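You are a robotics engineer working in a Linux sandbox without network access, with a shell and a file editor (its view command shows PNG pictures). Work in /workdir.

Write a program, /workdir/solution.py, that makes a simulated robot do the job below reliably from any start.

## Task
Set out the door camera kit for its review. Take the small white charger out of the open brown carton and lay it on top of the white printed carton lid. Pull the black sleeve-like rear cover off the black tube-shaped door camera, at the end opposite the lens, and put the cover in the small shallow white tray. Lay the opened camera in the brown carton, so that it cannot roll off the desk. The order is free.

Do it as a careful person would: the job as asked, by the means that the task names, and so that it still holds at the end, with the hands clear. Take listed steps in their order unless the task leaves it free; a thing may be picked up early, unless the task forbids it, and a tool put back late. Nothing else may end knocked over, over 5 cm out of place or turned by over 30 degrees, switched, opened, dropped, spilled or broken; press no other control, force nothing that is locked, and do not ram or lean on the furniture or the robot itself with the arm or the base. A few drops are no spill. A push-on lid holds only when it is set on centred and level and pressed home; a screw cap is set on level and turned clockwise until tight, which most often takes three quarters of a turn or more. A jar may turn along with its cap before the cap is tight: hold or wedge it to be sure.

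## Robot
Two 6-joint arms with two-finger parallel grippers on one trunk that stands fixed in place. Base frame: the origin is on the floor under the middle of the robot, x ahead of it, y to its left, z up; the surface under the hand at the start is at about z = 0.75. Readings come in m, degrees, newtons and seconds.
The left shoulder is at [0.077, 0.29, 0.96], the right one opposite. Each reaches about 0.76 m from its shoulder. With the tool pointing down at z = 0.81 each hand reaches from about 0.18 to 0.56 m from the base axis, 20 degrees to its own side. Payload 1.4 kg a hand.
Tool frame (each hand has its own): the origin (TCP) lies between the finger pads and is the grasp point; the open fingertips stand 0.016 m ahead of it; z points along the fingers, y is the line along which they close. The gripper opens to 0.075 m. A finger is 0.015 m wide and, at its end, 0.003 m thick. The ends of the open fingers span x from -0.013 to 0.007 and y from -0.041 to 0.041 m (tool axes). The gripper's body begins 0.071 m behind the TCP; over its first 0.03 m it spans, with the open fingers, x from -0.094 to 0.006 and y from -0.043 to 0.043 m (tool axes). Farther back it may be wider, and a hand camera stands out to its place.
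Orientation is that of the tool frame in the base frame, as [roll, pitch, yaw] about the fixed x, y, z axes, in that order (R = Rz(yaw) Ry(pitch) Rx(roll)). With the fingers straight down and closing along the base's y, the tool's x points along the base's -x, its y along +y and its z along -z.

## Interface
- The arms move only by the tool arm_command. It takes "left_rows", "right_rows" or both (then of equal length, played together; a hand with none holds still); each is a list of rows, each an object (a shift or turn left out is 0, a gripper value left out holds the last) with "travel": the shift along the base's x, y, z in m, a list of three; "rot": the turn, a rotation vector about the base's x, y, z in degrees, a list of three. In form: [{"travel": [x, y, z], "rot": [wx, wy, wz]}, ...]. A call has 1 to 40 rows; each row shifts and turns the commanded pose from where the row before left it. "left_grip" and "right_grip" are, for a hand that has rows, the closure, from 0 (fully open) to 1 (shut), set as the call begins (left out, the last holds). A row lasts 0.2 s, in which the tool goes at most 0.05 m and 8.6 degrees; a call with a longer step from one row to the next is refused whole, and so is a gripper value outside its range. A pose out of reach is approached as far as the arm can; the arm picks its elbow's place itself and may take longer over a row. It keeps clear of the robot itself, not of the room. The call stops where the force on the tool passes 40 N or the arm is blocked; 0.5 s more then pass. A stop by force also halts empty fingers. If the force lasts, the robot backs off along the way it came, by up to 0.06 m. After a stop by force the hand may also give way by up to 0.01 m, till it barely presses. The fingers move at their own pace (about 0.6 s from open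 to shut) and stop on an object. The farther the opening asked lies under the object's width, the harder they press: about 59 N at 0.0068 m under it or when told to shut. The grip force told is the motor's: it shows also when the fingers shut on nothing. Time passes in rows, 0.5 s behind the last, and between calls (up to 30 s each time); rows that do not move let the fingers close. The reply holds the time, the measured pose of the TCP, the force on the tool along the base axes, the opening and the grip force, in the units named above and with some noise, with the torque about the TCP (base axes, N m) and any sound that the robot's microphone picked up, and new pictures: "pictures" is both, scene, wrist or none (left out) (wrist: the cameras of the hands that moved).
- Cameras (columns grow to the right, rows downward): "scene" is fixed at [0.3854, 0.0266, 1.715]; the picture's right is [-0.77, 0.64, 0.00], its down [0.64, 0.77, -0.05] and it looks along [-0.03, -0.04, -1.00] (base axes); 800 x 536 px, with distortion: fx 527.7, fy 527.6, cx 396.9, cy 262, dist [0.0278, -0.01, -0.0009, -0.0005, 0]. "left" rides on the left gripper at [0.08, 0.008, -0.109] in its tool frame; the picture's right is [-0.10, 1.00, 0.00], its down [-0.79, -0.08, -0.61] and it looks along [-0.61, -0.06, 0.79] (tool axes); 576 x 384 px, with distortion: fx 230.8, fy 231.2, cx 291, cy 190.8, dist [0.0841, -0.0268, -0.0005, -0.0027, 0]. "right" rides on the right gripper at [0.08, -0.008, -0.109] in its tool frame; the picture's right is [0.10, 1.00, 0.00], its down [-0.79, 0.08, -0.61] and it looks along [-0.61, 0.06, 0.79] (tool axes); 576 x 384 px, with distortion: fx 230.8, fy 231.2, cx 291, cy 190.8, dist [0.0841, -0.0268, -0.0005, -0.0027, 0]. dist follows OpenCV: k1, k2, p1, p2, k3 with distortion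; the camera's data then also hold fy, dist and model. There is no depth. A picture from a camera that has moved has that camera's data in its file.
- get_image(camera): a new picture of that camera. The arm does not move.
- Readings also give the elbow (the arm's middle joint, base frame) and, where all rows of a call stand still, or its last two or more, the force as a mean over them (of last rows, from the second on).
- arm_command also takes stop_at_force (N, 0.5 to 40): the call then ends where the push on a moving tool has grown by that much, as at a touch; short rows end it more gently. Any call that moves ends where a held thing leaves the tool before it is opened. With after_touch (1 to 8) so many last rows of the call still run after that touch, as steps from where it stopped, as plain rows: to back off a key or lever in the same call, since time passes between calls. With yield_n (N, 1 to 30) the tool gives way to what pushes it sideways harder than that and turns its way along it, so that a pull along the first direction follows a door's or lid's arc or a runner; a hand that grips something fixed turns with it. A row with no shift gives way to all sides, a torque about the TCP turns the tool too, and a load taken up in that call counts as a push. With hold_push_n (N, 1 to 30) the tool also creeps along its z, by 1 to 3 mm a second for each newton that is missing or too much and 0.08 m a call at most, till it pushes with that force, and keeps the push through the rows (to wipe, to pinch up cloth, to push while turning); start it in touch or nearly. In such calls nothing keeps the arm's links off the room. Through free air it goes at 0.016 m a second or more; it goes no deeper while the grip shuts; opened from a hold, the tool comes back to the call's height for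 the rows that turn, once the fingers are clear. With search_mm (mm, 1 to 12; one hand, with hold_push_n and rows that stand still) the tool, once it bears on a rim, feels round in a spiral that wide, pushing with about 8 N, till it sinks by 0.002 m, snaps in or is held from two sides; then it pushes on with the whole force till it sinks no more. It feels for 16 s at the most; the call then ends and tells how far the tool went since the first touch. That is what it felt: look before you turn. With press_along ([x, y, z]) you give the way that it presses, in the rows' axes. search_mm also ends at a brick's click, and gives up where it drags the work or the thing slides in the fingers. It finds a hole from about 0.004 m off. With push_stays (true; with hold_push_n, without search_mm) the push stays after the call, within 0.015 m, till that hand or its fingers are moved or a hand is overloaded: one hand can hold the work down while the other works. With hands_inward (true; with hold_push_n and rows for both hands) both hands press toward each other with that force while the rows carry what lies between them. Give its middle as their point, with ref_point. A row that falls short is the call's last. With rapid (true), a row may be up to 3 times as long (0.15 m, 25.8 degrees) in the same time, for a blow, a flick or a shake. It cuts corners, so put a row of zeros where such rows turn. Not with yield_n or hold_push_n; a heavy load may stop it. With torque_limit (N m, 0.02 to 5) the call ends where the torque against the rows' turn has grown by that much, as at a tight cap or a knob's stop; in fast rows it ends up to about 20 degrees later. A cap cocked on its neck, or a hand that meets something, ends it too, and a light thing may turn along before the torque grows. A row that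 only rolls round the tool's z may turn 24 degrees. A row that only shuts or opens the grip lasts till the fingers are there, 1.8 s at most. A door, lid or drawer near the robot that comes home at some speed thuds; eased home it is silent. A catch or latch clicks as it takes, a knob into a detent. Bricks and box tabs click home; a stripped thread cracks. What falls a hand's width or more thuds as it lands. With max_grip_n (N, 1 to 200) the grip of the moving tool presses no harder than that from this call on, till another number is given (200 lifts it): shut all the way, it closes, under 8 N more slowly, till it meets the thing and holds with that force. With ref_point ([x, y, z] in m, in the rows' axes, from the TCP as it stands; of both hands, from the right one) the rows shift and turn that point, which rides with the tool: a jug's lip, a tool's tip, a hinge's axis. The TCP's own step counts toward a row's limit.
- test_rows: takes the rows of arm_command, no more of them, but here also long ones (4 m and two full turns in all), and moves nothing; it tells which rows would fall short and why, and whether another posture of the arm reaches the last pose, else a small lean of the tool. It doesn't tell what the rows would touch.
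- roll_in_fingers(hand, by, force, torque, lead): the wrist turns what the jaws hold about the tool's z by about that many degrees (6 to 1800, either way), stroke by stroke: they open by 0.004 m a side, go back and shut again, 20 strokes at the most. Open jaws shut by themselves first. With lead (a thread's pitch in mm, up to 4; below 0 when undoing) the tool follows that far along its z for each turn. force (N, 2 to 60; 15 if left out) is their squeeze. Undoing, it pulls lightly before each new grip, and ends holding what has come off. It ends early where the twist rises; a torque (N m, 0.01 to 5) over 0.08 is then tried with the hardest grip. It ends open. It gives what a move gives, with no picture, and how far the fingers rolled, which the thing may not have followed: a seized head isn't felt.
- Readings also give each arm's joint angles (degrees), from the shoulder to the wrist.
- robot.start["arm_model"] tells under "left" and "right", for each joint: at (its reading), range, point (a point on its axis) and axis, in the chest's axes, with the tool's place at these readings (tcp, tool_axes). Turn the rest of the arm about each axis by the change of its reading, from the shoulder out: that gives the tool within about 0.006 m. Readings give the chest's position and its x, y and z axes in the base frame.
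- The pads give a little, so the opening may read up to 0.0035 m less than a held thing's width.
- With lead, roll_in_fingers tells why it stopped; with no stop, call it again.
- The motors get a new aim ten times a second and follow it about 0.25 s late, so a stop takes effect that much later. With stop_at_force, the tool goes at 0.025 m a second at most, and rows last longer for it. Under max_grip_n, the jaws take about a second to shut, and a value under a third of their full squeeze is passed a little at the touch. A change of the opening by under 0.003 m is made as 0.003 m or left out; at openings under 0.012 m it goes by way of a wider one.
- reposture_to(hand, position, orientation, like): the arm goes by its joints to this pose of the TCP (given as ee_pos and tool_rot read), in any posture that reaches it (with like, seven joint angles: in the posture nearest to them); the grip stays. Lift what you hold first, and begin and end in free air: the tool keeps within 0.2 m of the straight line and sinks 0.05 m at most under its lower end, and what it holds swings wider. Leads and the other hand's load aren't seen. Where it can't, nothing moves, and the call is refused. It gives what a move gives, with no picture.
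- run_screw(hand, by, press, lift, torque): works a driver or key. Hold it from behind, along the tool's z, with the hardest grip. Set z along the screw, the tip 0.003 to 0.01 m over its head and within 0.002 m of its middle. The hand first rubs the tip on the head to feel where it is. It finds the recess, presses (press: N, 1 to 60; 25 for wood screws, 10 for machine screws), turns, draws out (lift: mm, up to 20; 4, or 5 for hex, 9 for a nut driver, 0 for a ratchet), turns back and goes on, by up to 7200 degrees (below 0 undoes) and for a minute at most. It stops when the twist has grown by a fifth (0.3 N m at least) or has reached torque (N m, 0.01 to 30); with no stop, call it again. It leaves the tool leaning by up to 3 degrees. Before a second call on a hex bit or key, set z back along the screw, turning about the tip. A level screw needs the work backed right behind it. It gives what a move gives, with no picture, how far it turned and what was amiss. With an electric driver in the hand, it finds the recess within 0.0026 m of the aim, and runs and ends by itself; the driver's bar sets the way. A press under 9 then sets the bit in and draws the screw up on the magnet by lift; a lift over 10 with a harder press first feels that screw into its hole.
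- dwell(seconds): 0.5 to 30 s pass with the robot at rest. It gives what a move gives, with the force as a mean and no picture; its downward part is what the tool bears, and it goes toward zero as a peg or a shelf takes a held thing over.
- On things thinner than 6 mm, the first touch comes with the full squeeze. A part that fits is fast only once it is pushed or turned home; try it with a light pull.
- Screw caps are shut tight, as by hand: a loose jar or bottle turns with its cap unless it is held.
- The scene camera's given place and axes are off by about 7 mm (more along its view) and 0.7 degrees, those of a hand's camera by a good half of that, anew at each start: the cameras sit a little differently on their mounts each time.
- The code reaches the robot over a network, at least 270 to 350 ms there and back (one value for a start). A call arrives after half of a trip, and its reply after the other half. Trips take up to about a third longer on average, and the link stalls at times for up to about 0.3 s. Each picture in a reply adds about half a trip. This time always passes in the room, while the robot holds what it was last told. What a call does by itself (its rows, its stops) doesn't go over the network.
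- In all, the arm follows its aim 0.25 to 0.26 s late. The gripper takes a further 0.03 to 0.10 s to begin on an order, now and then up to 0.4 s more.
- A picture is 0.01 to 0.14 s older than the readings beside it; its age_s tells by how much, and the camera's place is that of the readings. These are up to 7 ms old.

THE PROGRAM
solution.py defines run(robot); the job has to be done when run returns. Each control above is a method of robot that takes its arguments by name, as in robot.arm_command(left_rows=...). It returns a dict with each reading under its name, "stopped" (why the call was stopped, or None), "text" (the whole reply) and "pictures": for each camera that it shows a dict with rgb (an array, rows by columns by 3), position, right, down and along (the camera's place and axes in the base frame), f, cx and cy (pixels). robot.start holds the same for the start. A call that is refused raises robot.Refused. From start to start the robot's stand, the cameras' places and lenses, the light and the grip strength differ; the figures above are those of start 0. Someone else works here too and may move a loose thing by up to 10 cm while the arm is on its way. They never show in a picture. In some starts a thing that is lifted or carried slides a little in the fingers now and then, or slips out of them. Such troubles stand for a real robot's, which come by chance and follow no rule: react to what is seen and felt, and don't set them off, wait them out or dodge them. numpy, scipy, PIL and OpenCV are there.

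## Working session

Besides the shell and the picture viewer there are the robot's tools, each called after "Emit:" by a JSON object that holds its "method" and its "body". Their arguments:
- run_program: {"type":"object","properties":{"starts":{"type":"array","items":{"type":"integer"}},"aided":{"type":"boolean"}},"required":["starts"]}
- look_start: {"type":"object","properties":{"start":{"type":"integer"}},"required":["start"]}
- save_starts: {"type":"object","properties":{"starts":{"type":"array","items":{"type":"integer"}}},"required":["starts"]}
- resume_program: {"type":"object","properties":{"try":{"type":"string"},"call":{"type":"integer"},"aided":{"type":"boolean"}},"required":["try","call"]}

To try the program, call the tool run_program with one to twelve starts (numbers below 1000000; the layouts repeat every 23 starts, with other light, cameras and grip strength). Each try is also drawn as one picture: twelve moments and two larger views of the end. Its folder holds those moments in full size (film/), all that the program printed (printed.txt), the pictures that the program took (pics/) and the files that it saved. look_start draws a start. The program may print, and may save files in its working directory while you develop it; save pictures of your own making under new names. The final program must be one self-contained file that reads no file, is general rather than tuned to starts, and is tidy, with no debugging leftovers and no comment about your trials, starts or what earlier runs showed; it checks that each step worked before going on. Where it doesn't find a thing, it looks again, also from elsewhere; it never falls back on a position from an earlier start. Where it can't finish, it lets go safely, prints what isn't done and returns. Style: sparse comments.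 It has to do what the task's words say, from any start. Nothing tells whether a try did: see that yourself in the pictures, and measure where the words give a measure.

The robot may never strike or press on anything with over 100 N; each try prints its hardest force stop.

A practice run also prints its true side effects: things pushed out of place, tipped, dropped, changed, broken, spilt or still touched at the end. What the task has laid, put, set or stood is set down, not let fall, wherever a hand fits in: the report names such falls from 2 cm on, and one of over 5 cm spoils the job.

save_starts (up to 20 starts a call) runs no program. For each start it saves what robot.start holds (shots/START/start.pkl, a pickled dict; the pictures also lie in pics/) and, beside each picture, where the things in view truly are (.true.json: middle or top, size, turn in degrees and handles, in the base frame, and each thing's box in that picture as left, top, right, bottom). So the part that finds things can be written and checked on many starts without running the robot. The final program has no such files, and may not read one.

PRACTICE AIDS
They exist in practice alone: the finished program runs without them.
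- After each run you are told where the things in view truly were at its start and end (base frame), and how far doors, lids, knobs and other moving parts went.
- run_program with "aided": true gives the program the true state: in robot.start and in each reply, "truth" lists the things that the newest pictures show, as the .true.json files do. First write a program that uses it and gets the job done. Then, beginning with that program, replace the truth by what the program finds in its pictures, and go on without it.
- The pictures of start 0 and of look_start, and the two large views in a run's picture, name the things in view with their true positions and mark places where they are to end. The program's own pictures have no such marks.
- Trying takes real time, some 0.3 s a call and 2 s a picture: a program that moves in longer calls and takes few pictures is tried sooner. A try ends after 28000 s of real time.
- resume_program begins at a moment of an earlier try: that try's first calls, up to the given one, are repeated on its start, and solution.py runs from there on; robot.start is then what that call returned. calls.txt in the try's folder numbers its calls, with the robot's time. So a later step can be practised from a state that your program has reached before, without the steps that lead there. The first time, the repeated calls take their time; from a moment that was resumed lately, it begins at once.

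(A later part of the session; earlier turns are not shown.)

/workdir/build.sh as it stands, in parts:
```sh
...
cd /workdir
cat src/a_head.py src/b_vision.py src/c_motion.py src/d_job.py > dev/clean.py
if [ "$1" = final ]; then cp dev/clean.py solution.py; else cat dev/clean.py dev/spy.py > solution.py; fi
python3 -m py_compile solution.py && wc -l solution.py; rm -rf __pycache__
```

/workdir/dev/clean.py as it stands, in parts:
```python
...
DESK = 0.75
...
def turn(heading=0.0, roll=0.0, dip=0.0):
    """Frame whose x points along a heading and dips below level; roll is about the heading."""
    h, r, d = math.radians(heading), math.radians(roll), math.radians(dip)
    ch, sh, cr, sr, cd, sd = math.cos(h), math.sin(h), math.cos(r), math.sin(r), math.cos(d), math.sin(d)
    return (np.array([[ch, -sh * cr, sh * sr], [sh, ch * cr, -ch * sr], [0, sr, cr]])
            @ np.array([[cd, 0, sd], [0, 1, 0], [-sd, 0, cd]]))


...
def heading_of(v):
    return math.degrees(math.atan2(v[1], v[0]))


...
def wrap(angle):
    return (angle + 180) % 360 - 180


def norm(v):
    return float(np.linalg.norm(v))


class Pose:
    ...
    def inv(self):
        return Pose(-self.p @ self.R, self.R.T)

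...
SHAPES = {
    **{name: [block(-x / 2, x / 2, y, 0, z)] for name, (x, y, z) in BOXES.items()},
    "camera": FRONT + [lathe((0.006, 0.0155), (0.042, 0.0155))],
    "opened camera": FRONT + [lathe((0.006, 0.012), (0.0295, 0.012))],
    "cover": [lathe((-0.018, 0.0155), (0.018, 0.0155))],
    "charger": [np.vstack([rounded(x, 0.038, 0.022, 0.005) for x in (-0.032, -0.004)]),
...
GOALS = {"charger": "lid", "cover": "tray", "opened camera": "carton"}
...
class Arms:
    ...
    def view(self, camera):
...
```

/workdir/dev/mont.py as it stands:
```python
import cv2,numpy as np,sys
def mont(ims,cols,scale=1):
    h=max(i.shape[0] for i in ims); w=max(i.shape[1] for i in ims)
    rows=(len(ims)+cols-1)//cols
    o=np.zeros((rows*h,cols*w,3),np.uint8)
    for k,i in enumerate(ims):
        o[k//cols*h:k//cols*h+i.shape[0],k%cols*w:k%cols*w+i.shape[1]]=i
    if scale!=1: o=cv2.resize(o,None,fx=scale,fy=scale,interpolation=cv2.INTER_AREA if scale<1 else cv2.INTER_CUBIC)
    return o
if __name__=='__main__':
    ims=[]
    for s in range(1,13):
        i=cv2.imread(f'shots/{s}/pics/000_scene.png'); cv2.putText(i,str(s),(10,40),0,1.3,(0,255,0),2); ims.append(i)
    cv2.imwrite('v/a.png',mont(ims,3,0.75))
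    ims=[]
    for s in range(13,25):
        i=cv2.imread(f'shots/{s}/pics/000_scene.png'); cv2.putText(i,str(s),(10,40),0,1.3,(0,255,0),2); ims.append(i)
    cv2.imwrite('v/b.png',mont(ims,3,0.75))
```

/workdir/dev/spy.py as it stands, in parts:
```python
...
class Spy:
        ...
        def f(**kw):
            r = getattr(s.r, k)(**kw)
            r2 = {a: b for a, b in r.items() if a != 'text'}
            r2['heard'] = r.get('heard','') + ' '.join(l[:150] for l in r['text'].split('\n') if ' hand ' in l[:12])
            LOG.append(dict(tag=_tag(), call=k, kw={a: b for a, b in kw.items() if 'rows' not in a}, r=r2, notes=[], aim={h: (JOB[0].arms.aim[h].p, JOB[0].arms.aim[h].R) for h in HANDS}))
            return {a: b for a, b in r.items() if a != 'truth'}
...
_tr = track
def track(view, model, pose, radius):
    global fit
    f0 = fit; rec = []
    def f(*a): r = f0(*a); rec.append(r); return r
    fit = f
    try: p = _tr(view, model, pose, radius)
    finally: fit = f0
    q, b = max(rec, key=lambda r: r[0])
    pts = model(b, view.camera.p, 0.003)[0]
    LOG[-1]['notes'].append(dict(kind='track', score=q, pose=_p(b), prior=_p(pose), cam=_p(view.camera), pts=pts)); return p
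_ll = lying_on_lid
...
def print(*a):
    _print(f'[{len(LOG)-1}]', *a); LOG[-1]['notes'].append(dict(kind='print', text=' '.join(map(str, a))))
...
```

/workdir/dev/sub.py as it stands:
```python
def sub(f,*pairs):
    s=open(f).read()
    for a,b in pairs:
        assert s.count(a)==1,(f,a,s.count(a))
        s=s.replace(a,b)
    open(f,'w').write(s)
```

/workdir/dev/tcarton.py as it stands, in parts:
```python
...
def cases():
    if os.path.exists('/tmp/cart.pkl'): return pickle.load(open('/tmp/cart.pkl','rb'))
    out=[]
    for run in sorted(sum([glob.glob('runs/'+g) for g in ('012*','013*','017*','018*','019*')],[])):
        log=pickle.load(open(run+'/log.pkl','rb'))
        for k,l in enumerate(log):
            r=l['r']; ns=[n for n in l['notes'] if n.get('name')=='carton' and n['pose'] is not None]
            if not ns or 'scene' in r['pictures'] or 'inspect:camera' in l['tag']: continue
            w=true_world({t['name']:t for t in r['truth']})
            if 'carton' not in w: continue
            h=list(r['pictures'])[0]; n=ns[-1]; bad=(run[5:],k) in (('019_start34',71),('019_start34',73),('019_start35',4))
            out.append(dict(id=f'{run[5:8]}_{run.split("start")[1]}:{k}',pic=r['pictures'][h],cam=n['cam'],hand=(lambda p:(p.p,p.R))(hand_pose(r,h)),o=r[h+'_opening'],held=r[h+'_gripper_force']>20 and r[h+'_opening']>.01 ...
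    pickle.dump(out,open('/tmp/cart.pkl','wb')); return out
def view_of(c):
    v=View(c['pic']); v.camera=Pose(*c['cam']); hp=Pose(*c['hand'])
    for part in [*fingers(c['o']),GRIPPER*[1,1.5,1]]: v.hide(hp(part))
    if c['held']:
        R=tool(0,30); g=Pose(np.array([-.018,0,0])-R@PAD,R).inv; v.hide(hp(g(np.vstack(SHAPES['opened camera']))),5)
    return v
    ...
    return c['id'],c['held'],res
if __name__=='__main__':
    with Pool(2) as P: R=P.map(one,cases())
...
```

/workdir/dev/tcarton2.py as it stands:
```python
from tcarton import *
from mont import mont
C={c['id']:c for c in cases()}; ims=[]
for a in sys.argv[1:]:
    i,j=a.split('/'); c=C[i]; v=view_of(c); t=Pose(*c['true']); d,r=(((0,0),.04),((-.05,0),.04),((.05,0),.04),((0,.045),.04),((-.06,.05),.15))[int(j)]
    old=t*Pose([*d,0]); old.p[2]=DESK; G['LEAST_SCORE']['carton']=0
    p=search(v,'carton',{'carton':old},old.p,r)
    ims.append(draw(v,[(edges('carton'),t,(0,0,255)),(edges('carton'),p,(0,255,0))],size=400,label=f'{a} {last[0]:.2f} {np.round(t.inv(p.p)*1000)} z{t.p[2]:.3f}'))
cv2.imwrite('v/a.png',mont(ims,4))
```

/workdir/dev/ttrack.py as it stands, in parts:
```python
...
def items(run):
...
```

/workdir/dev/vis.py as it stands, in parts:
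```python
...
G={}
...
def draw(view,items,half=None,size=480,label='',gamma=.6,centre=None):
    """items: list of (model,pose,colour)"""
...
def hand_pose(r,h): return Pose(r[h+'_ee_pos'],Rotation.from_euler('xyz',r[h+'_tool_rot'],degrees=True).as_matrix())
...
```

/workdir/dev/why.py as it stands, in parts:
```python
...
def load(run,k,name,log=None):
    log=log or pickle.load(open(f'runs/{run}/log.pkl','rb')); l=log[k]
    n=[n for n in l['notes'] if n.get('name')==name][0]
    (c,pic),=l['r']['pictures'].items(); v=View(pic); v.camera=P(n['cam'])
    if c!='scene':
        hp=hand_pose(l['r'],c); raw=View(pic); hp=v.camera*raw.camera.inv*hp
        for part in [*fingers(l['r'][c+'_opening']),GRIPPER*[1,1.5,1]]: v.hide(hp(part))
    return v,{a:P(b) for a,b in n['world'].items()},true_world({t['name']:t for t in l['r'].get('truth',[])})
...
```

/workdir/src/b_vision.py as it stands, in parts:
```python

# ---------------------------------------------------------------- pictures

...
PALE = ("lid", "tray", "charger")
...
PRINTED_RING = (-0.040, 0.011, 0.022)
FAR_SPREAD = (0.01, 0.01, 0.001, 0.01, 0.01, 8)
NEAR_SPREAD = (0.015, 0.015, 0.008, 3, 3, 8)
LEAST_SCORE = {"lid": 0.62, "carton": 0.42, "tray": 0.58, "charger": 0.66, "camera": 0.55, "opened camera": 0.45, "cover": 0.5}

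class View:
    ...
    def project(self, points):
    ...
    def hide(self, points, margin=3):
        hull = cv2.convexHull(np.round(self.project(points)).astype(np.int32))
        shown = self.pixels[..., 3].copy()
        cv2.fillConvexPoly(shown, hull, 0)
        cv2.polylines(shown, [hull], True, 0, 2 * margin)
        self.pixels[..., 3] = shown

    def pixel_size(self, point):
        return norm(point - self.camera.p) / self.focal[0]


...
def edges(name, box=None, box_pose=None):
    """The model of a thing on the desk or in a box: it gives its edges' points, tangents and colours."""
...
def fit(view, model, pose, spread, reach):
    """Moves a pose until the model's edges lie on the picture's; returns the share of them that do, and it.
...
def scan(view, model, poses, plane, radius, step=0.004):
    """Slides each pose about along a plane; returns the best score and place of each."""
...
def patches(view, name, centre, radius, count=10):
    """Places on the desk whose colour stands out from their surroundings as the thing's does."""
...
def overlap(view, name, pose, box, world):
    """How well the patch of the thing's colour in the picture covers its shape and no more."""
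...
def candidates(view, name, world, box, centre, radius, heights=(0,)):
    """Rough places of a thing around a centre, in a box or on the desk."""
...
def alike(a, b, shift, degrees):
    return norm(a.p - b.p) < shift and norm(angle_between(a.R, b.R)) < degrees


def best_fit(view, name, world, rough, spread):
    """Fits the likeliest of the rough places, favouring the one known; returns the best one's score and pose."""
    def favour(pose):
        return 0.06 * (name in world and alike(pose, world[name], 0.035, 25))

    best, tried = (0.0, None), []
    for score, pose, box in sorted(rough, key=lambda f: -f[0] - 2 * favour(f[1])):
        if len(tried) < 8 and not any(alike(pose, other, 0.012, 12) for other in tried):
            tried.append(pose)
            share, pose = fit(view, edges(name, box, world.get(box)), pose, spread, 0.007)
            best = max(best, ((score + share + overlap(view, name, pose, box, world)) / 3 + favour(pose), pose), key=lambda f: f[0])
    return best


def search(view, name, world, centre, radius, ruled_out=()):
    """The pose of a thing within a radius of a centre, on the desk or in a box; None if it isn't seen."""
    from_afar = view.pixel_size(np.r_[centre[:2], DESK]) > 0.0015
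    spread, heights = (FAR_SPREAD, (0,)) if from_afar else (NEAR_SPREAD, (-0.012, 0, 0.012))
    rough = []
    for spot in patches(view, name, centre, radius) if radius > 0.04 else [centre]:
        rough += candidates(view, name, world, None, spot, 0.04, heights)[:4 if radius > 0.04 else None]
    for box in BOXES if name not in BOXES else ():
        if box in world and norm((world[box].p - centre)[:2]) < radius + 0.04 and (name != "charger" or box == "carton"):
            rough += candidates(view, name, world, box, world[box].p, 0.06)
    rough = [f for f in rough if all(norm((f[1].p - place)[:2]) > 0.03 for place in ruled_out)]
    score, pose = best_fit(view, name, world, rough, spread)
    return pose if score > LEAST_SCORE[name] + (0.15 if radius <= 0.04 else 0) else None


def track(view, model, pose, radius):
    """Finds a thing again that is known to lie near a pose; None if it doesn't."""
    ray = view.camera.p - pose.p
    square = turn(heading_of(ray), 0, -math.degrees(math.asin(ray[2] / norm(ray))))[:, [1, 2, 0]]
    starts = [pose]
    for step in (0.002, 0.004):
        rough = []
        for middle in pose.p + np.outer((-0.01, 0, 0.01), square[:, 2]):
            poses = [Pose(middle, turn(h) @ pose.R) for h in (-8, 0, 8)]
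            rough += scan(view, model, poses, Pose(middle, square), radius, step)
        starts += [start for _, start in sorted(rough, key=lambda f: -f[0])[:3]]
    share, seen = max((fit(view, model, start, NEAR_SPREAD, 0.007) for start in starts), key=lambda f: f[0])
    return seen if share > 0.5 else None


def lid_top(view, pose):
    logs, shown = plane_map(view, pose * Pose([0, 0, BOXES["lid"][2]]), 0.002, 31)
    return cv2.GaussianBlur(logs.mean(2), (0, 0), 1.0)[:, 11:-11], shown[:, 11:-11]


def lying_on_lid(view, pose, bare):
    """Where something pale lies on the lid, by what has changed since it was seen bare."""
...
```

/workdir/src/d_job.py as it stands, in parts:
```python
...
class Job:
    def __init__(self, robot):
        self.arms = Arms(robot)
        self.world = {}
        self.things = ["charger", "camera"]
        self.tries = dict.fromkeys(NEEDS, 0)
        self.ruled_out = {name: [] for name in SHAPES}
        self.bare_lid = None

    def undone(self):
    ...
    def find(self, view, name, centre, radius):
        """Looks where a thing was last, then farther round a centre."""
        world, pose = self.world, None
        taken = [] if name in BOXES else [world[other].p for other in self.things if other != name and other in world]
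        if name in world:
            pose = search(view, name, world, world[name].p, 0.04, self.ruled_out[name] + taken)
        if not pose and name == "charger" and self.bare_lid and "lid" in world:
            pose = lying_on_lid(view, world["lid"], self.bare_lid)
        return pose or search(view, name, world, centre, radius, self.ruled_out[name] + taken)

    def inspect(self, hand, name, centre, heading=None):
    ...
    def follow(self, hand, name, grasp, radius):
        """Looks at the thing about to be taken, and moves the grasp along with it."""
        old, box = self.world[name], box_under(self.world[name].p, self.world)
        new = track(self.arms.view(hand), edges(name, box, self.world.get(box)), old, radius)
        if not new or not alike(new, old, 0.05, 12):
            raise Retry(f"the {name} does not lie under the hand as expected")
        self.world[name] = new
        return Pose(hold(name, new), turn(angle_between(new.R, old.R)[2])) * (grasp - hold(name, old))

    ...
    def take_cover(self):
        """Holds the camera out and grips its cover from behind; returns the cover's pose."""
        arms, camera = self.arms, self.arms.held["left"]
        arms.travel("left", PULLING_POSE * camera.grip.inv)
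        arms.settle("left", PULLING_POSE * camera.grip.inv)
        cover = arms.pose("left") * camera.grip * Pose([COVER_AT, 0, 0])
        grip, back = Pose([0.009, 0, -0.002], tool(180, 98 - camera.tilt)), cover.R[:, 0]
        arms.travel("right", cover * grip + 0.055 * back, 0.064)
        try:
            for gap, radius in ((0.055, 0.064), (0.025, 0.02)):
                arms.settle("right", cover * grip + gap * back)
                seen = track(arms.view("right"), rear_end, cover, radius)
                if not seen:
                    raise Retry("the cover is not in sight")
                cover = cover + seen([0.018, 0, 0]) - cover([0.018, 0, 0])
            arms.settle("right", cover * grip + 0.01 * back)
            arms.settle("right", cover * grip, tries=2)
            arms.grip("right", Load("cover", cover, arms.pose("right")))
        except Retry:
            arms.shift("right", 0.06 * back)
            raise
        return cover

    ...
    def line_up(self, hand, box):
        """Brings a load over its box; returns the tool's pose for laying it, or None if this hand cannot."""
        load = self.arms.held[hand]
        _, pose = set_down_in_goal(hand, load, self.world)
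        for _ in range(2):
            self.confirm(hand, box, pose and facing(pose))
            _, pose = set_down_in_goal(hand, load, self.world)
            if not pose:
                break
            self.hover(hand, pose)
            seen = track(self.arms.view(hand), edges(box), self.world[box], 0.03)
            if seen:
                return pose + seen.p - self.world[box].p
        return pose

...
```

View /workdir/v/a.png

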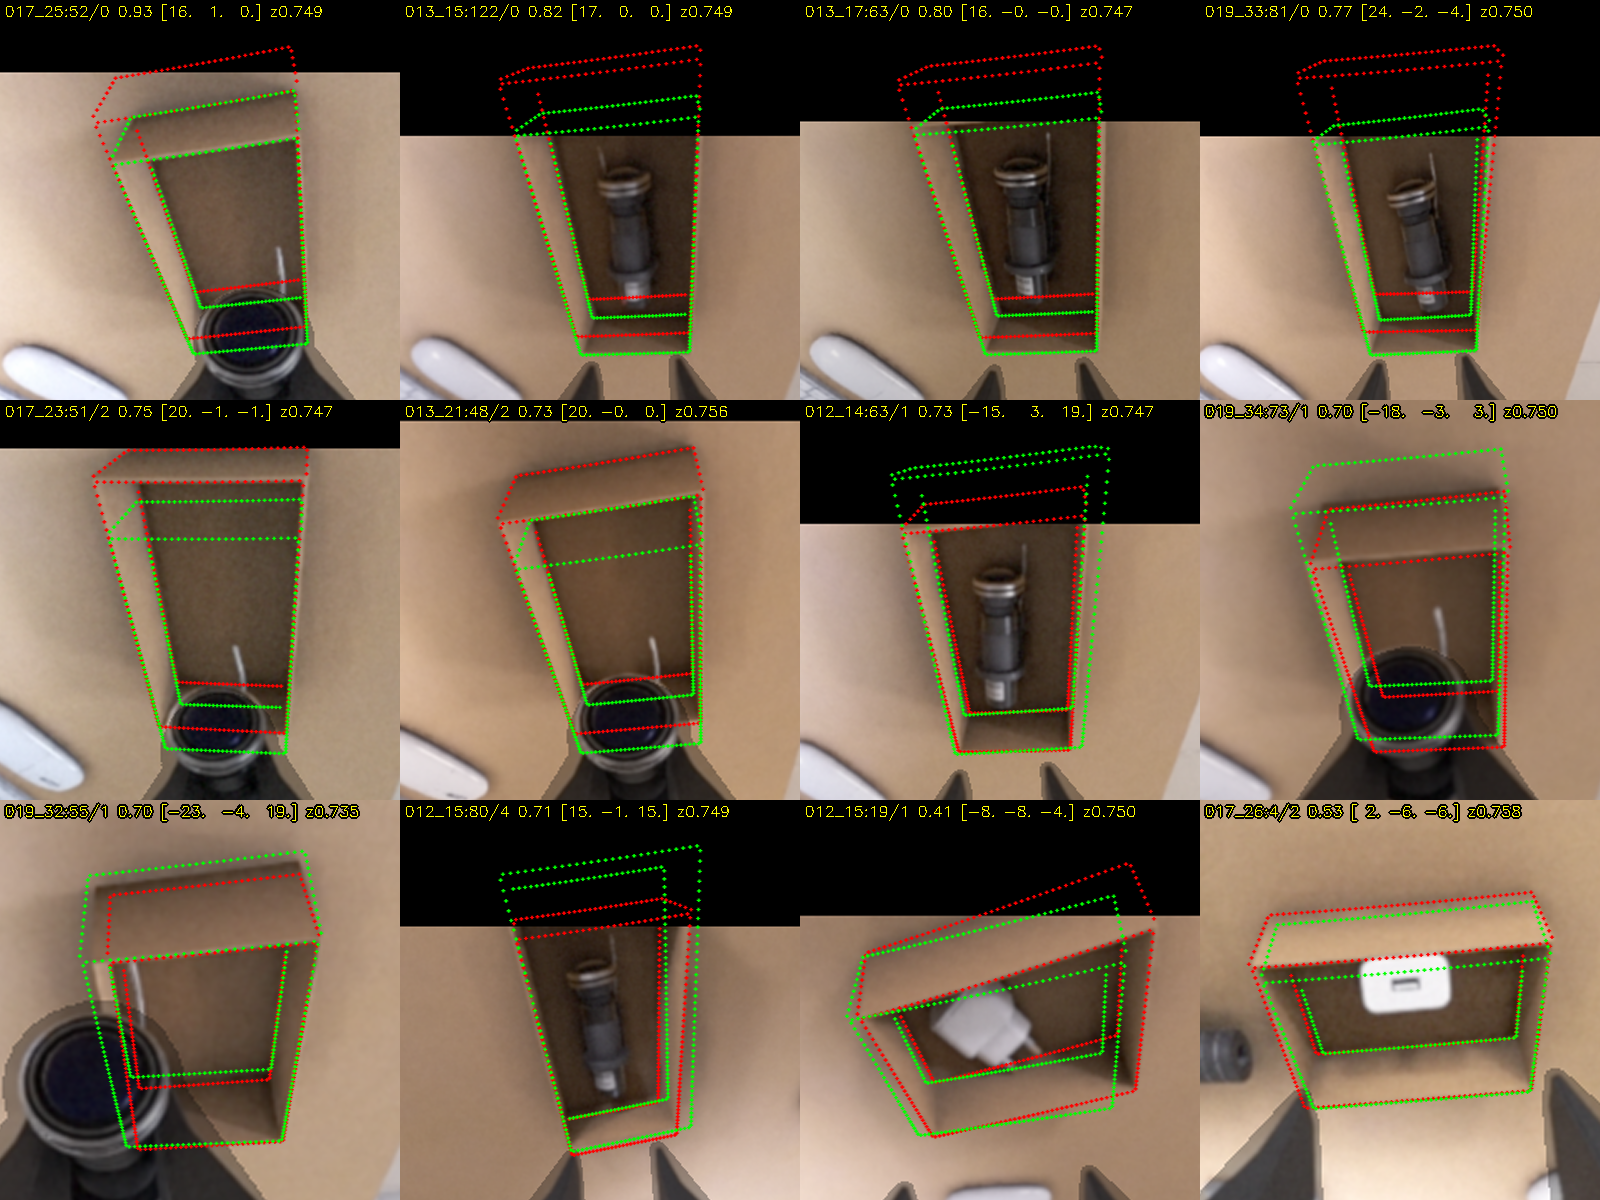

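```bash
cd /workdir && export OMP_NUM_THREADS=1; python3 - <<'EOF'
import sys; sys.path.insert(0,'dev')
from tcarton import *
from mont import mont
def ref(c):
    v=view_of(c); t=Pose(*c['true']); best=(-9,None)
    for dx in np.arange(-.03,.031,.006):
        for dz in (-.008,0,.008):
            s,p=fit(v,edges('carton'),t*Pose([dx,0,dz]),NEAR_SPREAD,.007); s+=overlap(v,'carton',p,None,{})
            best=max(best,(s,p),key=lambda f:f[0])
    return best[0],(best[1].p,best[1].R)
C=cases(); R=[ref(c) for c in C]; ims=[]
for c,(s,p) in zip(C,R):
    t=Pose(*c['true']); d=t.inv(p[0])
    if norm(d)>0.008: ims.append(draw(view_of(c),[(edges('carton'),t,(0,0,255)),(edges('carton'),Pose(*p),(0,255,0))],size=260,label=f"{c['id']} {np.round(d*1000)}"))
    c['true']=p
pickle.dump(C,open('/tmp/cart.pkl','wb')); print(len(ims),len(C)); cv2.imwrite('v/a.png',mont(ims,6))
EOF
python3 dev/tcarton.py
```

```text
11 70
0 68 true [(0.61, '019_35:10'), (0.61, '019_35:80'), (0.62, '012_15:19')] med 0.76 false 2 [(0.82, '013_15:122'), (0.77, '013_22:65')]
1 62 true [(0.41, '012_15:19'), (0.53, '019_33:68'), (0.55, '018_30:4')] med 0.73 false 8 [(0.7, '019_34:73'), (0.67, '012_15:80'), (0.65, '019_34:71'), (0.64, '019_33:4')]
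2 47 true [(0.5, '012_15:19'), (0.53, '019_32:4'), (0.54, '019_34:17')] med 0.67 false 23 [(0.77, '013_18:52'), (0.74, '017_23:51'), (0.73, '013_15:122'), (0.72, '013_21:48')]
3 62 true [(0.45, '019_35:80'), (0.49, '018_29:50'), (0.54, '017_27:64')] med 0.66 false 8 [(0.71, '013_22:65'), (0.7, '018_30:4'), (0.67, '019_32:55'), (0.61, '013_20:64')]
4 55 true [(0.5, '012_3:4'), (0.5, '013_21:4'), (0.55, '019_34:4')] med 0.71 false 15 [(0.71, '013_22:65'), (0.71, '013_15:122'), (0.67, '019_33:81'), (0.64, '018_29:61')]
```

View /workdir/v/a.png

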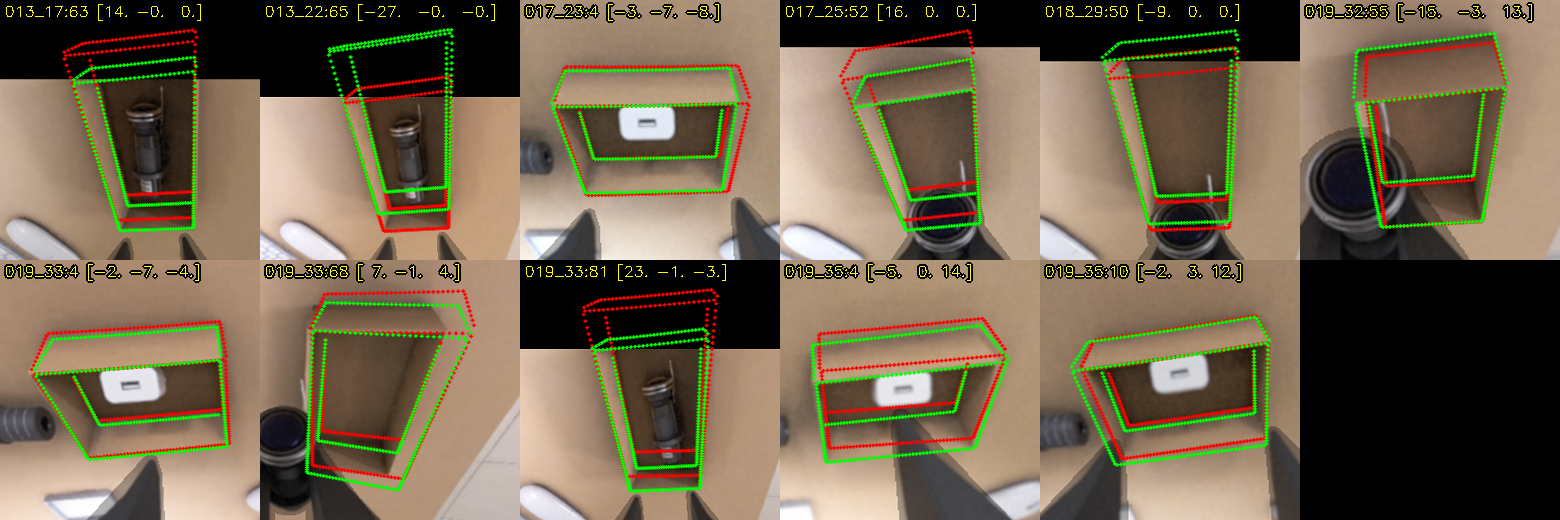

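```bash
cd /workdir && export OMP_NUM_THREADS=1; python3 - <<'EOF'
import sys; sys.path.insert(0,'dev')
from sub import sub
sub('src/b_vision.py',
('''    best, tried = (0.0, None), []
    for score, pose, box in sorted(rough, key=lambda f: -f[0] - 2 * favour(f[1])):
        if len(tried) < 8 and not any(alike(pose, other, 0.012, 12) for other in tried):
            tried.append(pose)
            share, pose = fit(view, edges(name, box, world.get(box)), pose, spread, 0.007)
            best = max(best, ((score + share + overlap(view, name, pose, box, world)) / 3 + favour(pose), pose), key=lambda f: f[0])
    return best
''','''    def fitted(score, pose, box):
        share, pose = fit(view, edges(name, box, world.get(box)), pose, spread, 0.007)
        return (score + share + overlap(view, name, pose, box, world)) / 3 + favour(pose), pose, score

    starts = []
    for start in sorted(rough, key=lambda f: -f[0] - 2 * favour(f[1])):
        if len(starts) < 8 and not any(alike(start[1], other[1], 0.012, 12) for other in starts):
            starts.append(start)
    best = max((fitted(*start) for start in starts), key=lambda f: f[0], default=(0.0, None, 0.0))
    if name == "carton" and starts:
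        # Its rims and walls give near misses side by side.
        shifts = itertools.product((-0.03, -0.015, 0, 0.015, 0.03), (-0.01, 0, 0.01), (0,))
        best = max([best] + [fitted(best[2], best[1] * Pose(shift), None) for shift in shifts], key=lambda f: f[0])
    return best[:2]
'''))
EOF
time python3 dev/tcarton.py
```

```text
0 64 true [(0.62, '012_15:19'), (0.63, '019_35:4'), (0.68, '013_20:4')] med 0.76 false 6 [(0.82, '013_17:63'), (0.77, '017_27:64'), (0.76, '012_16:62'), (0.75, '019_33:81')]
1 51 true [(0.47, '012_15:19'), (0.55, '018_30:4'), (0.6, '019_34:17')] med 0.71 false 19 [(0.84, '013_17:63'), (0.81, '017_23:51'), (0.8, '019_32:69'), (0.79, '017_27:64')]
2 50 true [(0.52, '012_15:19'), (0.54, '019_35:4'), (0.59, '012_3:4')] med 0.69 false 20 [(0.8, '013_15:122'), (0.77, '013_18:52'), (0.74, '017_23:51'), (0.74, '013_17:63')]
3 61 true [(0.55, '019_35:80'), (0.57, '012_15:19'), (0.59, '017_25:63')] med 0.69 false 9 [(0.77, '013_15:122'), (0.7, '018_30:4'), (0.69, '012_15:80'), (0.68, '019_32:55')]
4 59 true [(0.53, '012_15:19'), (0.55, '019_34:4'), (0.56, '013_22:4')] med 0.71 false 11 [(0.72, '019_32:69'), (0.71, '013_15:122'), (0.69, '017_27:64'), (0.68, '019_33:81')]
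real	2m47.978s
user	5m3.703s
sys	0m0.330s
```

```bash
cd /workdir && export OMP_NUM_THREADS=1; python3 dev/tcarton2.py 013_17:63/0 017_27:64/0 012_16:62/0 017_23:51/1 019_32:69/1 013_18:52/2 017_23:51/2 018_30:4/3 019_32:55/3 019_34:73/1 019_35:4/2 012_15:19/1
```

```text
(no output)
```

View /workdir/v/a.png

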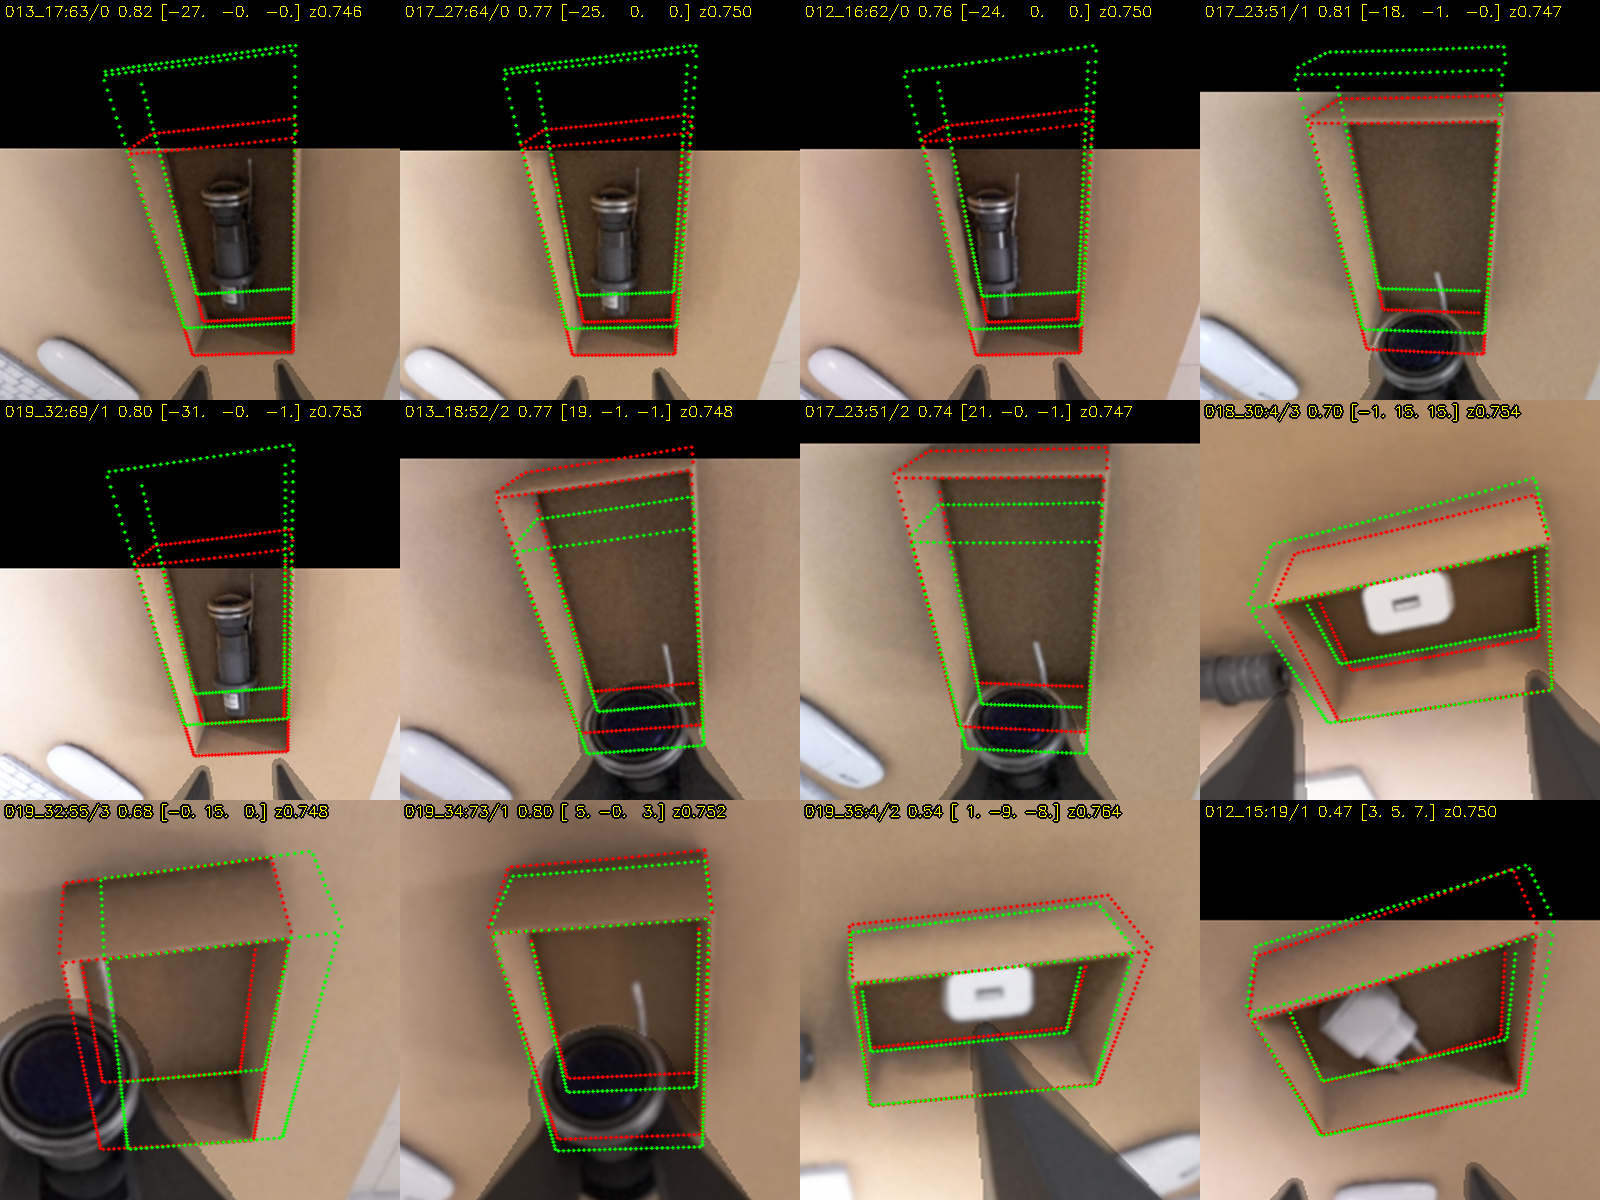

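```bash
cd /workdir && export OMP_NUM_THREADS=1; cat > dev/tcarton3.py <<'EOF'
from tcarton import *
def whole(c):
    v=view_of(c); return v.project(Pose(*c['true'])(SHAPES['carton'][0]))[1::2,1].min()>6
src=open('src/b_vision.py').read()
def variant(restart,fav):
    s=src[src.index('def best_fit'):src.index('def search')]
    if not restart: s=s.replace('name == "carton" and starts','False')
    if not fav: s=s.replace('0.06 * (','0 * (')
    exec(s,G); return G['best_fit']
V={k:variant(*a) for k,a in dict(A=(0,1),B=(0,0),C=(1,0)).items()}
def one(c):
    v=view_of(c); t=Pose(*c['true']); res={}; G['LEAST_SCORE']['carton']=0
    for k in 'ABCD':
        f=V[k if k!='D' else 'B']
        def b2(*a):
            r=f(*a); last[0]=r[0]; return r
        G['best_fit']=b2; res[k]=[]
        for d,r in (((.012,.005),.04),((-.05,0),.04),((.05,0),.04),((0,.045),.04),((-.06,.05),.15)):
            old=t*Pose([*d,0]); old.p[2]=DESK
            p=search(v,'carton',{'carton':old},old.p,r)
            if k=='D' and p and norm((p.p-old.p)[:2])>.02: p=search(v,'carton',{'carton':old},p.p,.04)
            res[k].append((p is not None and norm((p.p-t.p)[:2])<0.014 and abs(wrap(2*(p.heading-t.heading)))<16,round(float(last[0]),2),c['id']))
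    return res
if __name__=='__main__':
    C=[c for c in cases() if whole(c)]; print(len(C))
    with Pool(2) as P: R=P.map(one,C)
    for k in 'ABCD':
        print(k,[sum(not r[k][j][0] for r in R) for j in range(5)],'low true',sorted(r[k][j][1] for r in R for j in (0,) if r[k][j][0])[:4],'false',sorted([r[k][j][1:] for r in R for j in range(5) if not r[k][j][0]])[::-1][:4])
EOF
time python3 dev/tcarton3.py
```

```text
51
A [1, 7, 15, 3, 8] low true [0.61, 0.67, 0.68, 0.68] false [(0.74, '017_23:51'), (0.72, '013_21:48'), (0.71, '017_27:53'), (0.7, '019_34:73')]
B [1, 7, 9, 2, 8] low true [0.55, 0.61, 0.62, 0.62] false [(0.66, '013_21:48'), (0.65, '017_27:53'), (0.64, '019_34:73'), (0.64, '019_33:4')]
C [0, 7, 5, 1, 6] low true [0.56, 0.61, 0.62, 0.63] false [(0.66, '018_29:4'), (0.64, '019_33:4'), (0.64, '018_30:4'), (0.62, '019_34:71')]
D [1, 3, 2, 0, 4] low true [0.55, 0.61, 0.62, 0.62] false [(0.65, '017_23:62'), (0.56, '019_35:4'), (0.56, '019_35:4'), (0.55, '019_35:80')]
real	5m59.708s
user	11m4.774s
sys	0m0.448s
```

```bash
cd /workdir && export OMP_NUM_THREADS=1; python3 - <<'EOF'
import sys; sys.path.insert(0,'dev')
from sub import sub
s=open('src/b_vision.py').read()
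a,b=s.index('def best_fit'),s.index('def lid_top')
new='''def best_fit(view, name, world, rough, spread):
    """Fits the likeliest of the rough places; returns the best one's score and pose."""
    def favour(pose):
        return 0.06 * (name in world and name not in BOXES and alike(pose, world[name], 0.035, 25))

    best, tried = (0.0, None), []
    for score, pose, box in sorted(rough, key=lambda f: -f[0] - 2 * favour(f[1])):
        if len(tried) < 8 and not any(alike(pose, other, 0.012, 12) for other in tried):
            tried.append(pose)
            share, pose = fit(view, edges(name, box, world.get(box)), pose, spread, 0.007)
            score = (score + share + overlap(view, name, pose, box, world)) / 3 + favour(pose)
            best = max(best, (score, pose), key=lambda f: f[0])
    return best


def search(view, name, world, centre, radius, ruled_out=()):
    """The pose of a thing within a radius of a centre, on the desk or in a box; None if it isn't seen."""
    from_afar, wide = view.pixel_size(np.r_[centre[:2], DESK]) > 0.0015, radius > NEARBY
    spread, heights = (FAR_SPREAD, (0,)) if from_afar else (NEAR_SPREAD, (-0.012, 0, 0.012))

    def best_round(spots):
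        rough = [f for spot in spots for f in candidates(view, name, world, None, spot, NEARBY, heights)[:max(4, 30 // len(spots))]]
        for box in BOXES if name not in BOXES else ():
            if box in world and norm((world[box].p - centre)[:2]) < radius + 0.04 and (name != "charger" or box == "carton"):
                rough += candidates(view, name, world, box, world[box].p, 0.06)
        rough = [f for f in rough if all(norm((f[1].p - place)[:2]) > 0.03 for place in ruled_out)]
        return best_fit(view, name, world, rough, spread)

    score, pose = best_round([centre, *(patches(view, name, centre, radius) if wide else [])])
    if name in BOXES and pose and norm((pose.p - centre)[:2]) > 0.02:
        score, pose = max((score, pose), best_round([pose.p]), key=lambda f: f[0])
    return pose if score > LEAST_SCORE[name] + (0 if wide else 0.15) else None


def track(view, name, model, pose, radius):
    """Finds a thing again that is known to lie near a pose; None if it doesn't."""
    ray = view.camera.p - pose.p
    square = turn(heading_of(ray), 0, -math.degrees(math.asin(ray[2] / norm(ray))))[:, [1, 2, 0]]
    starts = [pose]
    for step in (0.002, 0.004):
        rough = []
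        for middle in pose.p + np.outer((-0.01, 0, 0.01), square[:, 2]):
            poses = [Pose(middle, turn(h) @ pose.R) for h in (-8, 0, 8)]
            rough += scan(view, model, poses, Pose(middle, square), radius, step)
        starts += [start for _, start in sorted(rough, key=lambda f: -f[0])[:3]]
    share, seen = max((fit(view, model, start, NEAR_SPREAD, 0.007) for start in starts), key=lambda f: f[0])
    return seen if share > (0.7 if name in PALE else 0.54) else None


'''
open('src/b_vision.py','w').write(s[:a]+new+s[b:])
sub('src/b_vision.py',('"carton": 0.42,','"carton": 0.46,'),('FAR_SPREAD = (','NEARBY = 0.04\nFAR_SPREAD = ('))
sub('src/d_job.py',
('''        self.bare_lid = None
''','''        self.seen_in = {}
        self.bare_lid = None
'''),
('''world[name].p, 0.04, self''','''world[name].p, NEARBY, self'''),
('''        if not pose and name == "charger" and self.bare_lid and "lid" in world:
            pose = lying_on_lid(view, world["lid"], self.bare_lid)
        return pose or search(view, name, world, centre, radius, self.ruled_out[name] + taken)
''','''        if not pose and name == "charger" and self.bare_lid and self.seen_in.get("lid") is view:
            pose = lying_on_lid(view, world["lid"], self.bare_lid)
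        pose = pose or search(view, name, world, centre, radius, self.ruled_out[name] + taken)
        self.seen_in[name] = pose and view
        return pose
'''),
('track(self.arms.view(hand), edges(name,','track(self.arms.view(hand), name, edges(name,'),
('track(arms.view("right"), rear_end','track(arms.view("right"), "cover", rear_end'),
('track(self.arms.view(hand), edges(box)','track(self.arms.view(hand), box, edges(box)'),
)
sub('dev/spy.py',('def track(view, model, pose, radius):','def track(view, name, model, pose, radius):'),('_tr(view, model,','_tr(view, name, model,'),("dict(kind='track', score=q,","dict(kind='track', name=name, score=q,"))
EOF
cat > dev/tcarton4.py <<'EOF'
"""hover tracks of the carton, replayed with the present model"""
from tcarton import *
for run in sorted(sum([glob.glob('runs/'+g) for g in ('012*','013*','017*','018*','019*')],[])):
    log=pickle.load(open(run+'/log.pkl','rb'))
    for k,l in enumerate(log):
        if l['tag']=='put_down:opened camera/line_up/view':
            r=l['r']; n=l['notes'][0]; h=list(r['pictures'])[0]; hp=hand_pose(r,h)
            v=view_of(dict(pic=r['pictures'][h],cam=n['cam'],hand=(hp.p,hp.R),o=r[h+'_opening'],held=True))
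            f0=G['fit']; s=''
            for dx in (0,-.022,.022):
                rec=[]
                def f(*a): x=f0(*a); rec.append(x); return x
                G['fit']=f; track(v,'carton',edges('carton'),Pose(*n['prior'])*Pose([dx,0,0]),.03); G['fit']=f0
                q,p=max(rec,key=lambda x:x[0]); s+=f' | {q:.2f} {np.round(Pose(*n["pose"]).inv(p.p)*1000).astype(int)}'
            print(run[5:],k,round(n['score'],2),s)
EOF
python3 dev/tcarton4.py
```

```text
012_start14 55 0.74  | 0.74 [0 0 0] | 0.54 [-22   0   0] | 0.62 [34  0  0]
012_start15 73 0.78  | 0.76 [0 0 0] | 0.63 [-23   0   1] | 0.63 [15  0  0]
012_start16 54 0.82  | 0.79 [-1  0  0] | 0.68 [-16   0   0] | 0.66 [24  0  0]
012_start3 56 0.73  | 0.72 [0 0 0] | 0.48 [-19   0   0] | 0.56 [40  0  0]
013_start15 114 0.72  | 0.72 [0 0 0] | 0.65 [-3  0  1] | 0.59 [29  0  0]
013_start17 56 0.8  | 0.80 [0 0 0] | 0.61 [-20   0   0] | 0.63 [33  0 -1]
013_start18 55 0.8  | 0.80 [0 0 0] | 0.60 [8 0 0] | 0.69 [20  0  0]
013_start20 56 0.71  | 0.72 [-1  0  0] | 0.58 [-20   0   0] | 0.61 [29  0  0]
013_start21 51 0.79  | 0.78 [-1  0  0] | 0.58 [-18   0   0] | 0.64 [31  0  0]
013_start22 56 0.78  | 0.78 [0 0 0] | 0.63 [-11  -1   4] | 0.59 [30  0  1]
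017_start23 54 0.77  | 0.77 [1 0 0] | 0.60 [-21   0   0] | 0.63 [36  0  0]
017_start25 55 0.65  | 0.67 [-13   0   0] | 0.59 [-17   0   0] | 0.79 [-13   0   0]
017_start26 56 0.76  | 0.74 [0 0 0] | 0.59 [10  0  0] | 0.59 [8 0 0]
017_start27 56 0.78  | 0.79 [-1  0  0] | 0.61 [-22   0   0] | 0.63 [31  0 -1]
018_start29 53 0.77  | 0.78 [0 0 0] | 0.78 [0 0 0] | 0.63 [25  0  0]
019_start32 60 0.8  | 0.81 [0 0 0] | 0.61 [-7  0  0] | 0.63 [37  0  0]
019_start33 66 0.37  | 0.28 [ 9  0 -3] | 0.26 [ 2 -4 31] | 0.30 [35  1  7]
019_start33 73 0.79  | 0.80 [-1  0  0] | 0.78 [-1  0  0] | 0.64 [21  0  0]
019_start34 76 0.59  | 0.59 [28  0  7] | 0.44 [-10   0   0] | 0.80 [31  0  0]
019_start35 72 0.74  | 0.73 [0 0 0] | 0.52 [-19   6   3] | 0.62 [28  0  0]
```

```bash
cd /workdir && export OMP_NUM_THREADS=1; cat > dev/tcarton4.py <<'EOF'
"""hover looks at boxes, replayed with search"""
from tcarton import *
def view2(r,n,load):
    h=list(r['pictures'])[0]; hp=hand_pose(r,h); v=view_of(dict(pic=r['pictures'][h],cam=n['cam'],hand=(hp.p,hp.R),o=r[h+'_opening'],held=load=='opened camera'))
    if load=='cover': v.hide(hp(np.array([[x,y,z] for x in(-.022,.022) for y in(-.016,.016) for z in(-.012,.03)])),2)
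    if load=='charger': v.hide(hp(np.array([[x,y,z] for x in(-.02,.012) for y in(-.019,.019) for z in(-.016,.035)])),2)
    return v
def one(run):
    log=pickle.load(open(run+'/log.pkl','rb')); out=[]
    for k,l in enumerate(log):
        if l['tag'].endswith('/line_up/view'):
            load=l['tag'].split('/')[0][9:]; box=GOALS[load]; n=l['notes'][0]; v=view2(l['r'],n,load); s=''; G['LEAST_SCORE'][box]=-1
            for dx in (0,-.022,.022):
                old=Pose(*n['prior'])*Pose([dx,0,0]); p=search(v,box,{box:old},old.p,.04)
                s+=f' | {last[0]:.2f} {np.round(Pose(*n["pose"]).inv(p.p)*1000).astype(int) if p else None}'
            out.append(f"{box} {run[5:]} {k} {n['score']:.2f} {s}")
    return out
if __name__=='__main__':
    with Pool(2) as P: print('\n'.join(sorted(sum(P.map(one,sorted(sum([glob.glob('runs/'+g) for g in ('013*','017*','019*')],[]))),[]))))
EOF
python3 dev/tcarton4.py
```

```text
carton 013_start15 114 0.72  | 0.72 [0 0 0] | 0.51 [0 0 0] | 0.53 [26  3  6]
carton 013_start17 56 0.80  | 0.74 [0 0 0] | 0.74 [0 0 0] | 0.58 [33  0  0]
carton 013_start18 55 0.80  | 0.53 [14  4 13] | 0.51 [0 0 0] | 0.53 [20  0  0]
carton 013_start20 56 0.71  | 0.73 [-1  0  0] | 0.57 [-1  0  0] | 0.53 [29  0  0]
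carton 013_start21 51 0.79  | 0.73 [-1  0  0] | 0.69 [-1  0  0] | 0.53 [ 2 -5 -6]
carton 013_start22 56 0.78  | 0.73 [0 0 0] | 0.73 [0 0 0] | 0.56 [23  3  9]
carton 017_start23 54 0.77  | 0.73 [1 0 0] | 0.67 [1 0 0] | 0.58 [36  0  1]
carton 017_start25 55 0.65  | 0.74 [-13   0   0] | 0.74 [-13   0   0] | 0.72 [-13   0   0]
carton 017_start26 56 0.76  | 0.49 [23  1  6] | 0.73 [0 0 0] | 0.56 [34  3  7]
carton 017_start27 56 0.78  | 0.66 [-3 -1  5] | 0.57 [-1  0  0] | 0.54 [31  0 -1]
carton 019_start32 60 0.80  | 0.73 [0 0 0] | 0.76 [0 0 0] | 0.55 [40  2  0]
carton 019_start33 66 0.37  | 0.53 [ 5 64 17] | 0.55 [ 3 60 20] | 0.51 [79 88 23]
carton 019_start33 73 0.79  | 0.73 [-1  0 -1] | 0.73 [-1  0 -1] | 0.64 [-1 -1 -1]
carton 019_start34 76 0.59  | 0.77 [31  0  0] | 0.74 [31  0  0] | 0.77 [31  0  0]
carton 019_start35 72 0.74  | 0.68 [1 0 0] | 0.71 [0 0 0] | 0.72 [0 0 0]
lid 013_start15 17 0.95  | 0.92 [-5  0  0] | 0.93 [-5  0  0] | 0.96 [0 0 0]
lid 013_start17 18 0.85  | 0.91 [0 0 0] | 0.91 [0 0 0] | 0.91 [0 0 0]
lid 013_start18 17 0.85  | 0.89 [0 0 0] | 0.90 [0 0 0] | 0.90 [0 0 0]
lid 013_start20 17 0.94  | 0.97 [0 0 0] | 0.97 [0 0 0] | 0.97 [0 0 0]
lid 013_start21 16 0.88  | 0.92 [0 0 0] | 0.94 [0 0 0] | 0.93 [0 0 0]
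lid 013_start22 16 0.90  | 0.95 [0 0 0] | 0.93 [0 0 0] | 0.93 [0 0 0]
lid 017_start23 17 0.91  | 0.94 [0 0 0] | 0.94 [0 0 0] | 0.94 [0 0 0]
lid 017_start25 17 0.90  | 0.94 [0 0 0] | 0.95 [0 0 0] | 0.90 [0 0 0]
lid 017_start26 19 0.87  | 0.94 [0 0 0] | 0.88 [-7  1  2] | 0.89 [0 0 0]
lid 017_start27 19 0.85  | 0.93 [0 0 0] | 0.93 [0 0 0] | 0.94 [0 0 0]
lid 019_start32 19 0.86  | 0.93 [0 0 0] | 0.91 [-3  0  0] | 0.93 [0 0 0]
lid 019_start33 19 0.27  | 0.92 [-9 24 22] | 0.92 [-9 24 22] | 0.92 [-9 24 22]
lid 019_start33 26 0.89  | 0.91 [0 0 0] | 0.91 [0 0 0] | 0.91 [0 0 0]
lid 019_start34 33 0.91  | 0.93 [0 0 0] | 0.90 [0 0 0] | 0.90 [0 0 0]
lid 019_start35 24 0.30  | 0.94 [ 32 -55 -16] | 0.89 [ 32 -55 -16] | 0.94 [ 32 -55 -16]
lid 019_start35 31 0.91  | 0.94 [0 0 0] | 0.94 [0 0 0] | 0.94 [0 0 0]
tray 013_start15 128 0.93  | 0.83 [-3  0  0] | 0.88 [0 0 0] | 0.88 [0 0 0]
tray 013_start17 69 0.93  | 0.86 [-3  0  0] | 0.86 [-3  0  0] | 0.86 [-3  0  0]
tray 013_start18 69 0.95  | 0.93 [0 0 0] | 0.94 [0 0 0] | 0.93 [0 0 0]
tray 013_start20 70 0.99  | 0.99 [0 0 0] | 0.99 [0 0 0] | 0.98 [0 0 0]
tray 013_start21 64 0.94  | 0.92 [0 0 0] | 0.93 [0 0 0] | 0.92 [0 0 0]
tray 013_start22 71 0.89  | 0.85 [1 0 0] | 0.85 [3 0 0] | 0.87 [3 0 0]
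tray 017_start23 68 0.89  | 0.85 [0 0 0] | 0.86 [0 0 0] | 0.86 [0 0 0]
tray 017_start25 69 0.93  | 0.90 [0 0 0] | 0.89 [0 0 0] | 0.90 [0 0 0]
tray 017_start26 69 0.97  | 0.68 [-2  5 -8] | 0.68 [-2  5 -8] | 0.68 [ 17  -3 -18]
tray 017_start27 70 0.89  | 0.87 [3 0 0] | 0.87 [3 0 0] | 0.84 [2 0 0]
tray 019_start32 77 0.87  | 0.79 [0 0 0] | 0.79 [0 0 0] | 0.80 [0 0 0]
tray 019_start33 89 0.96  | 0.93 [-2  0  0] | 0.95 [0 0 0] | 0.95 [0 0 0]
tray 019_start34 90 0.90  | 0.88 [-16  -4  12] | 0.88 [-16  -4  12] | 0.88 [-16  -4  12]
tray 019_start35 86 0.95  | 0.86 [0 0 0] | 0.85 [-3  0  0] | 0.88 [0 0 0]
```

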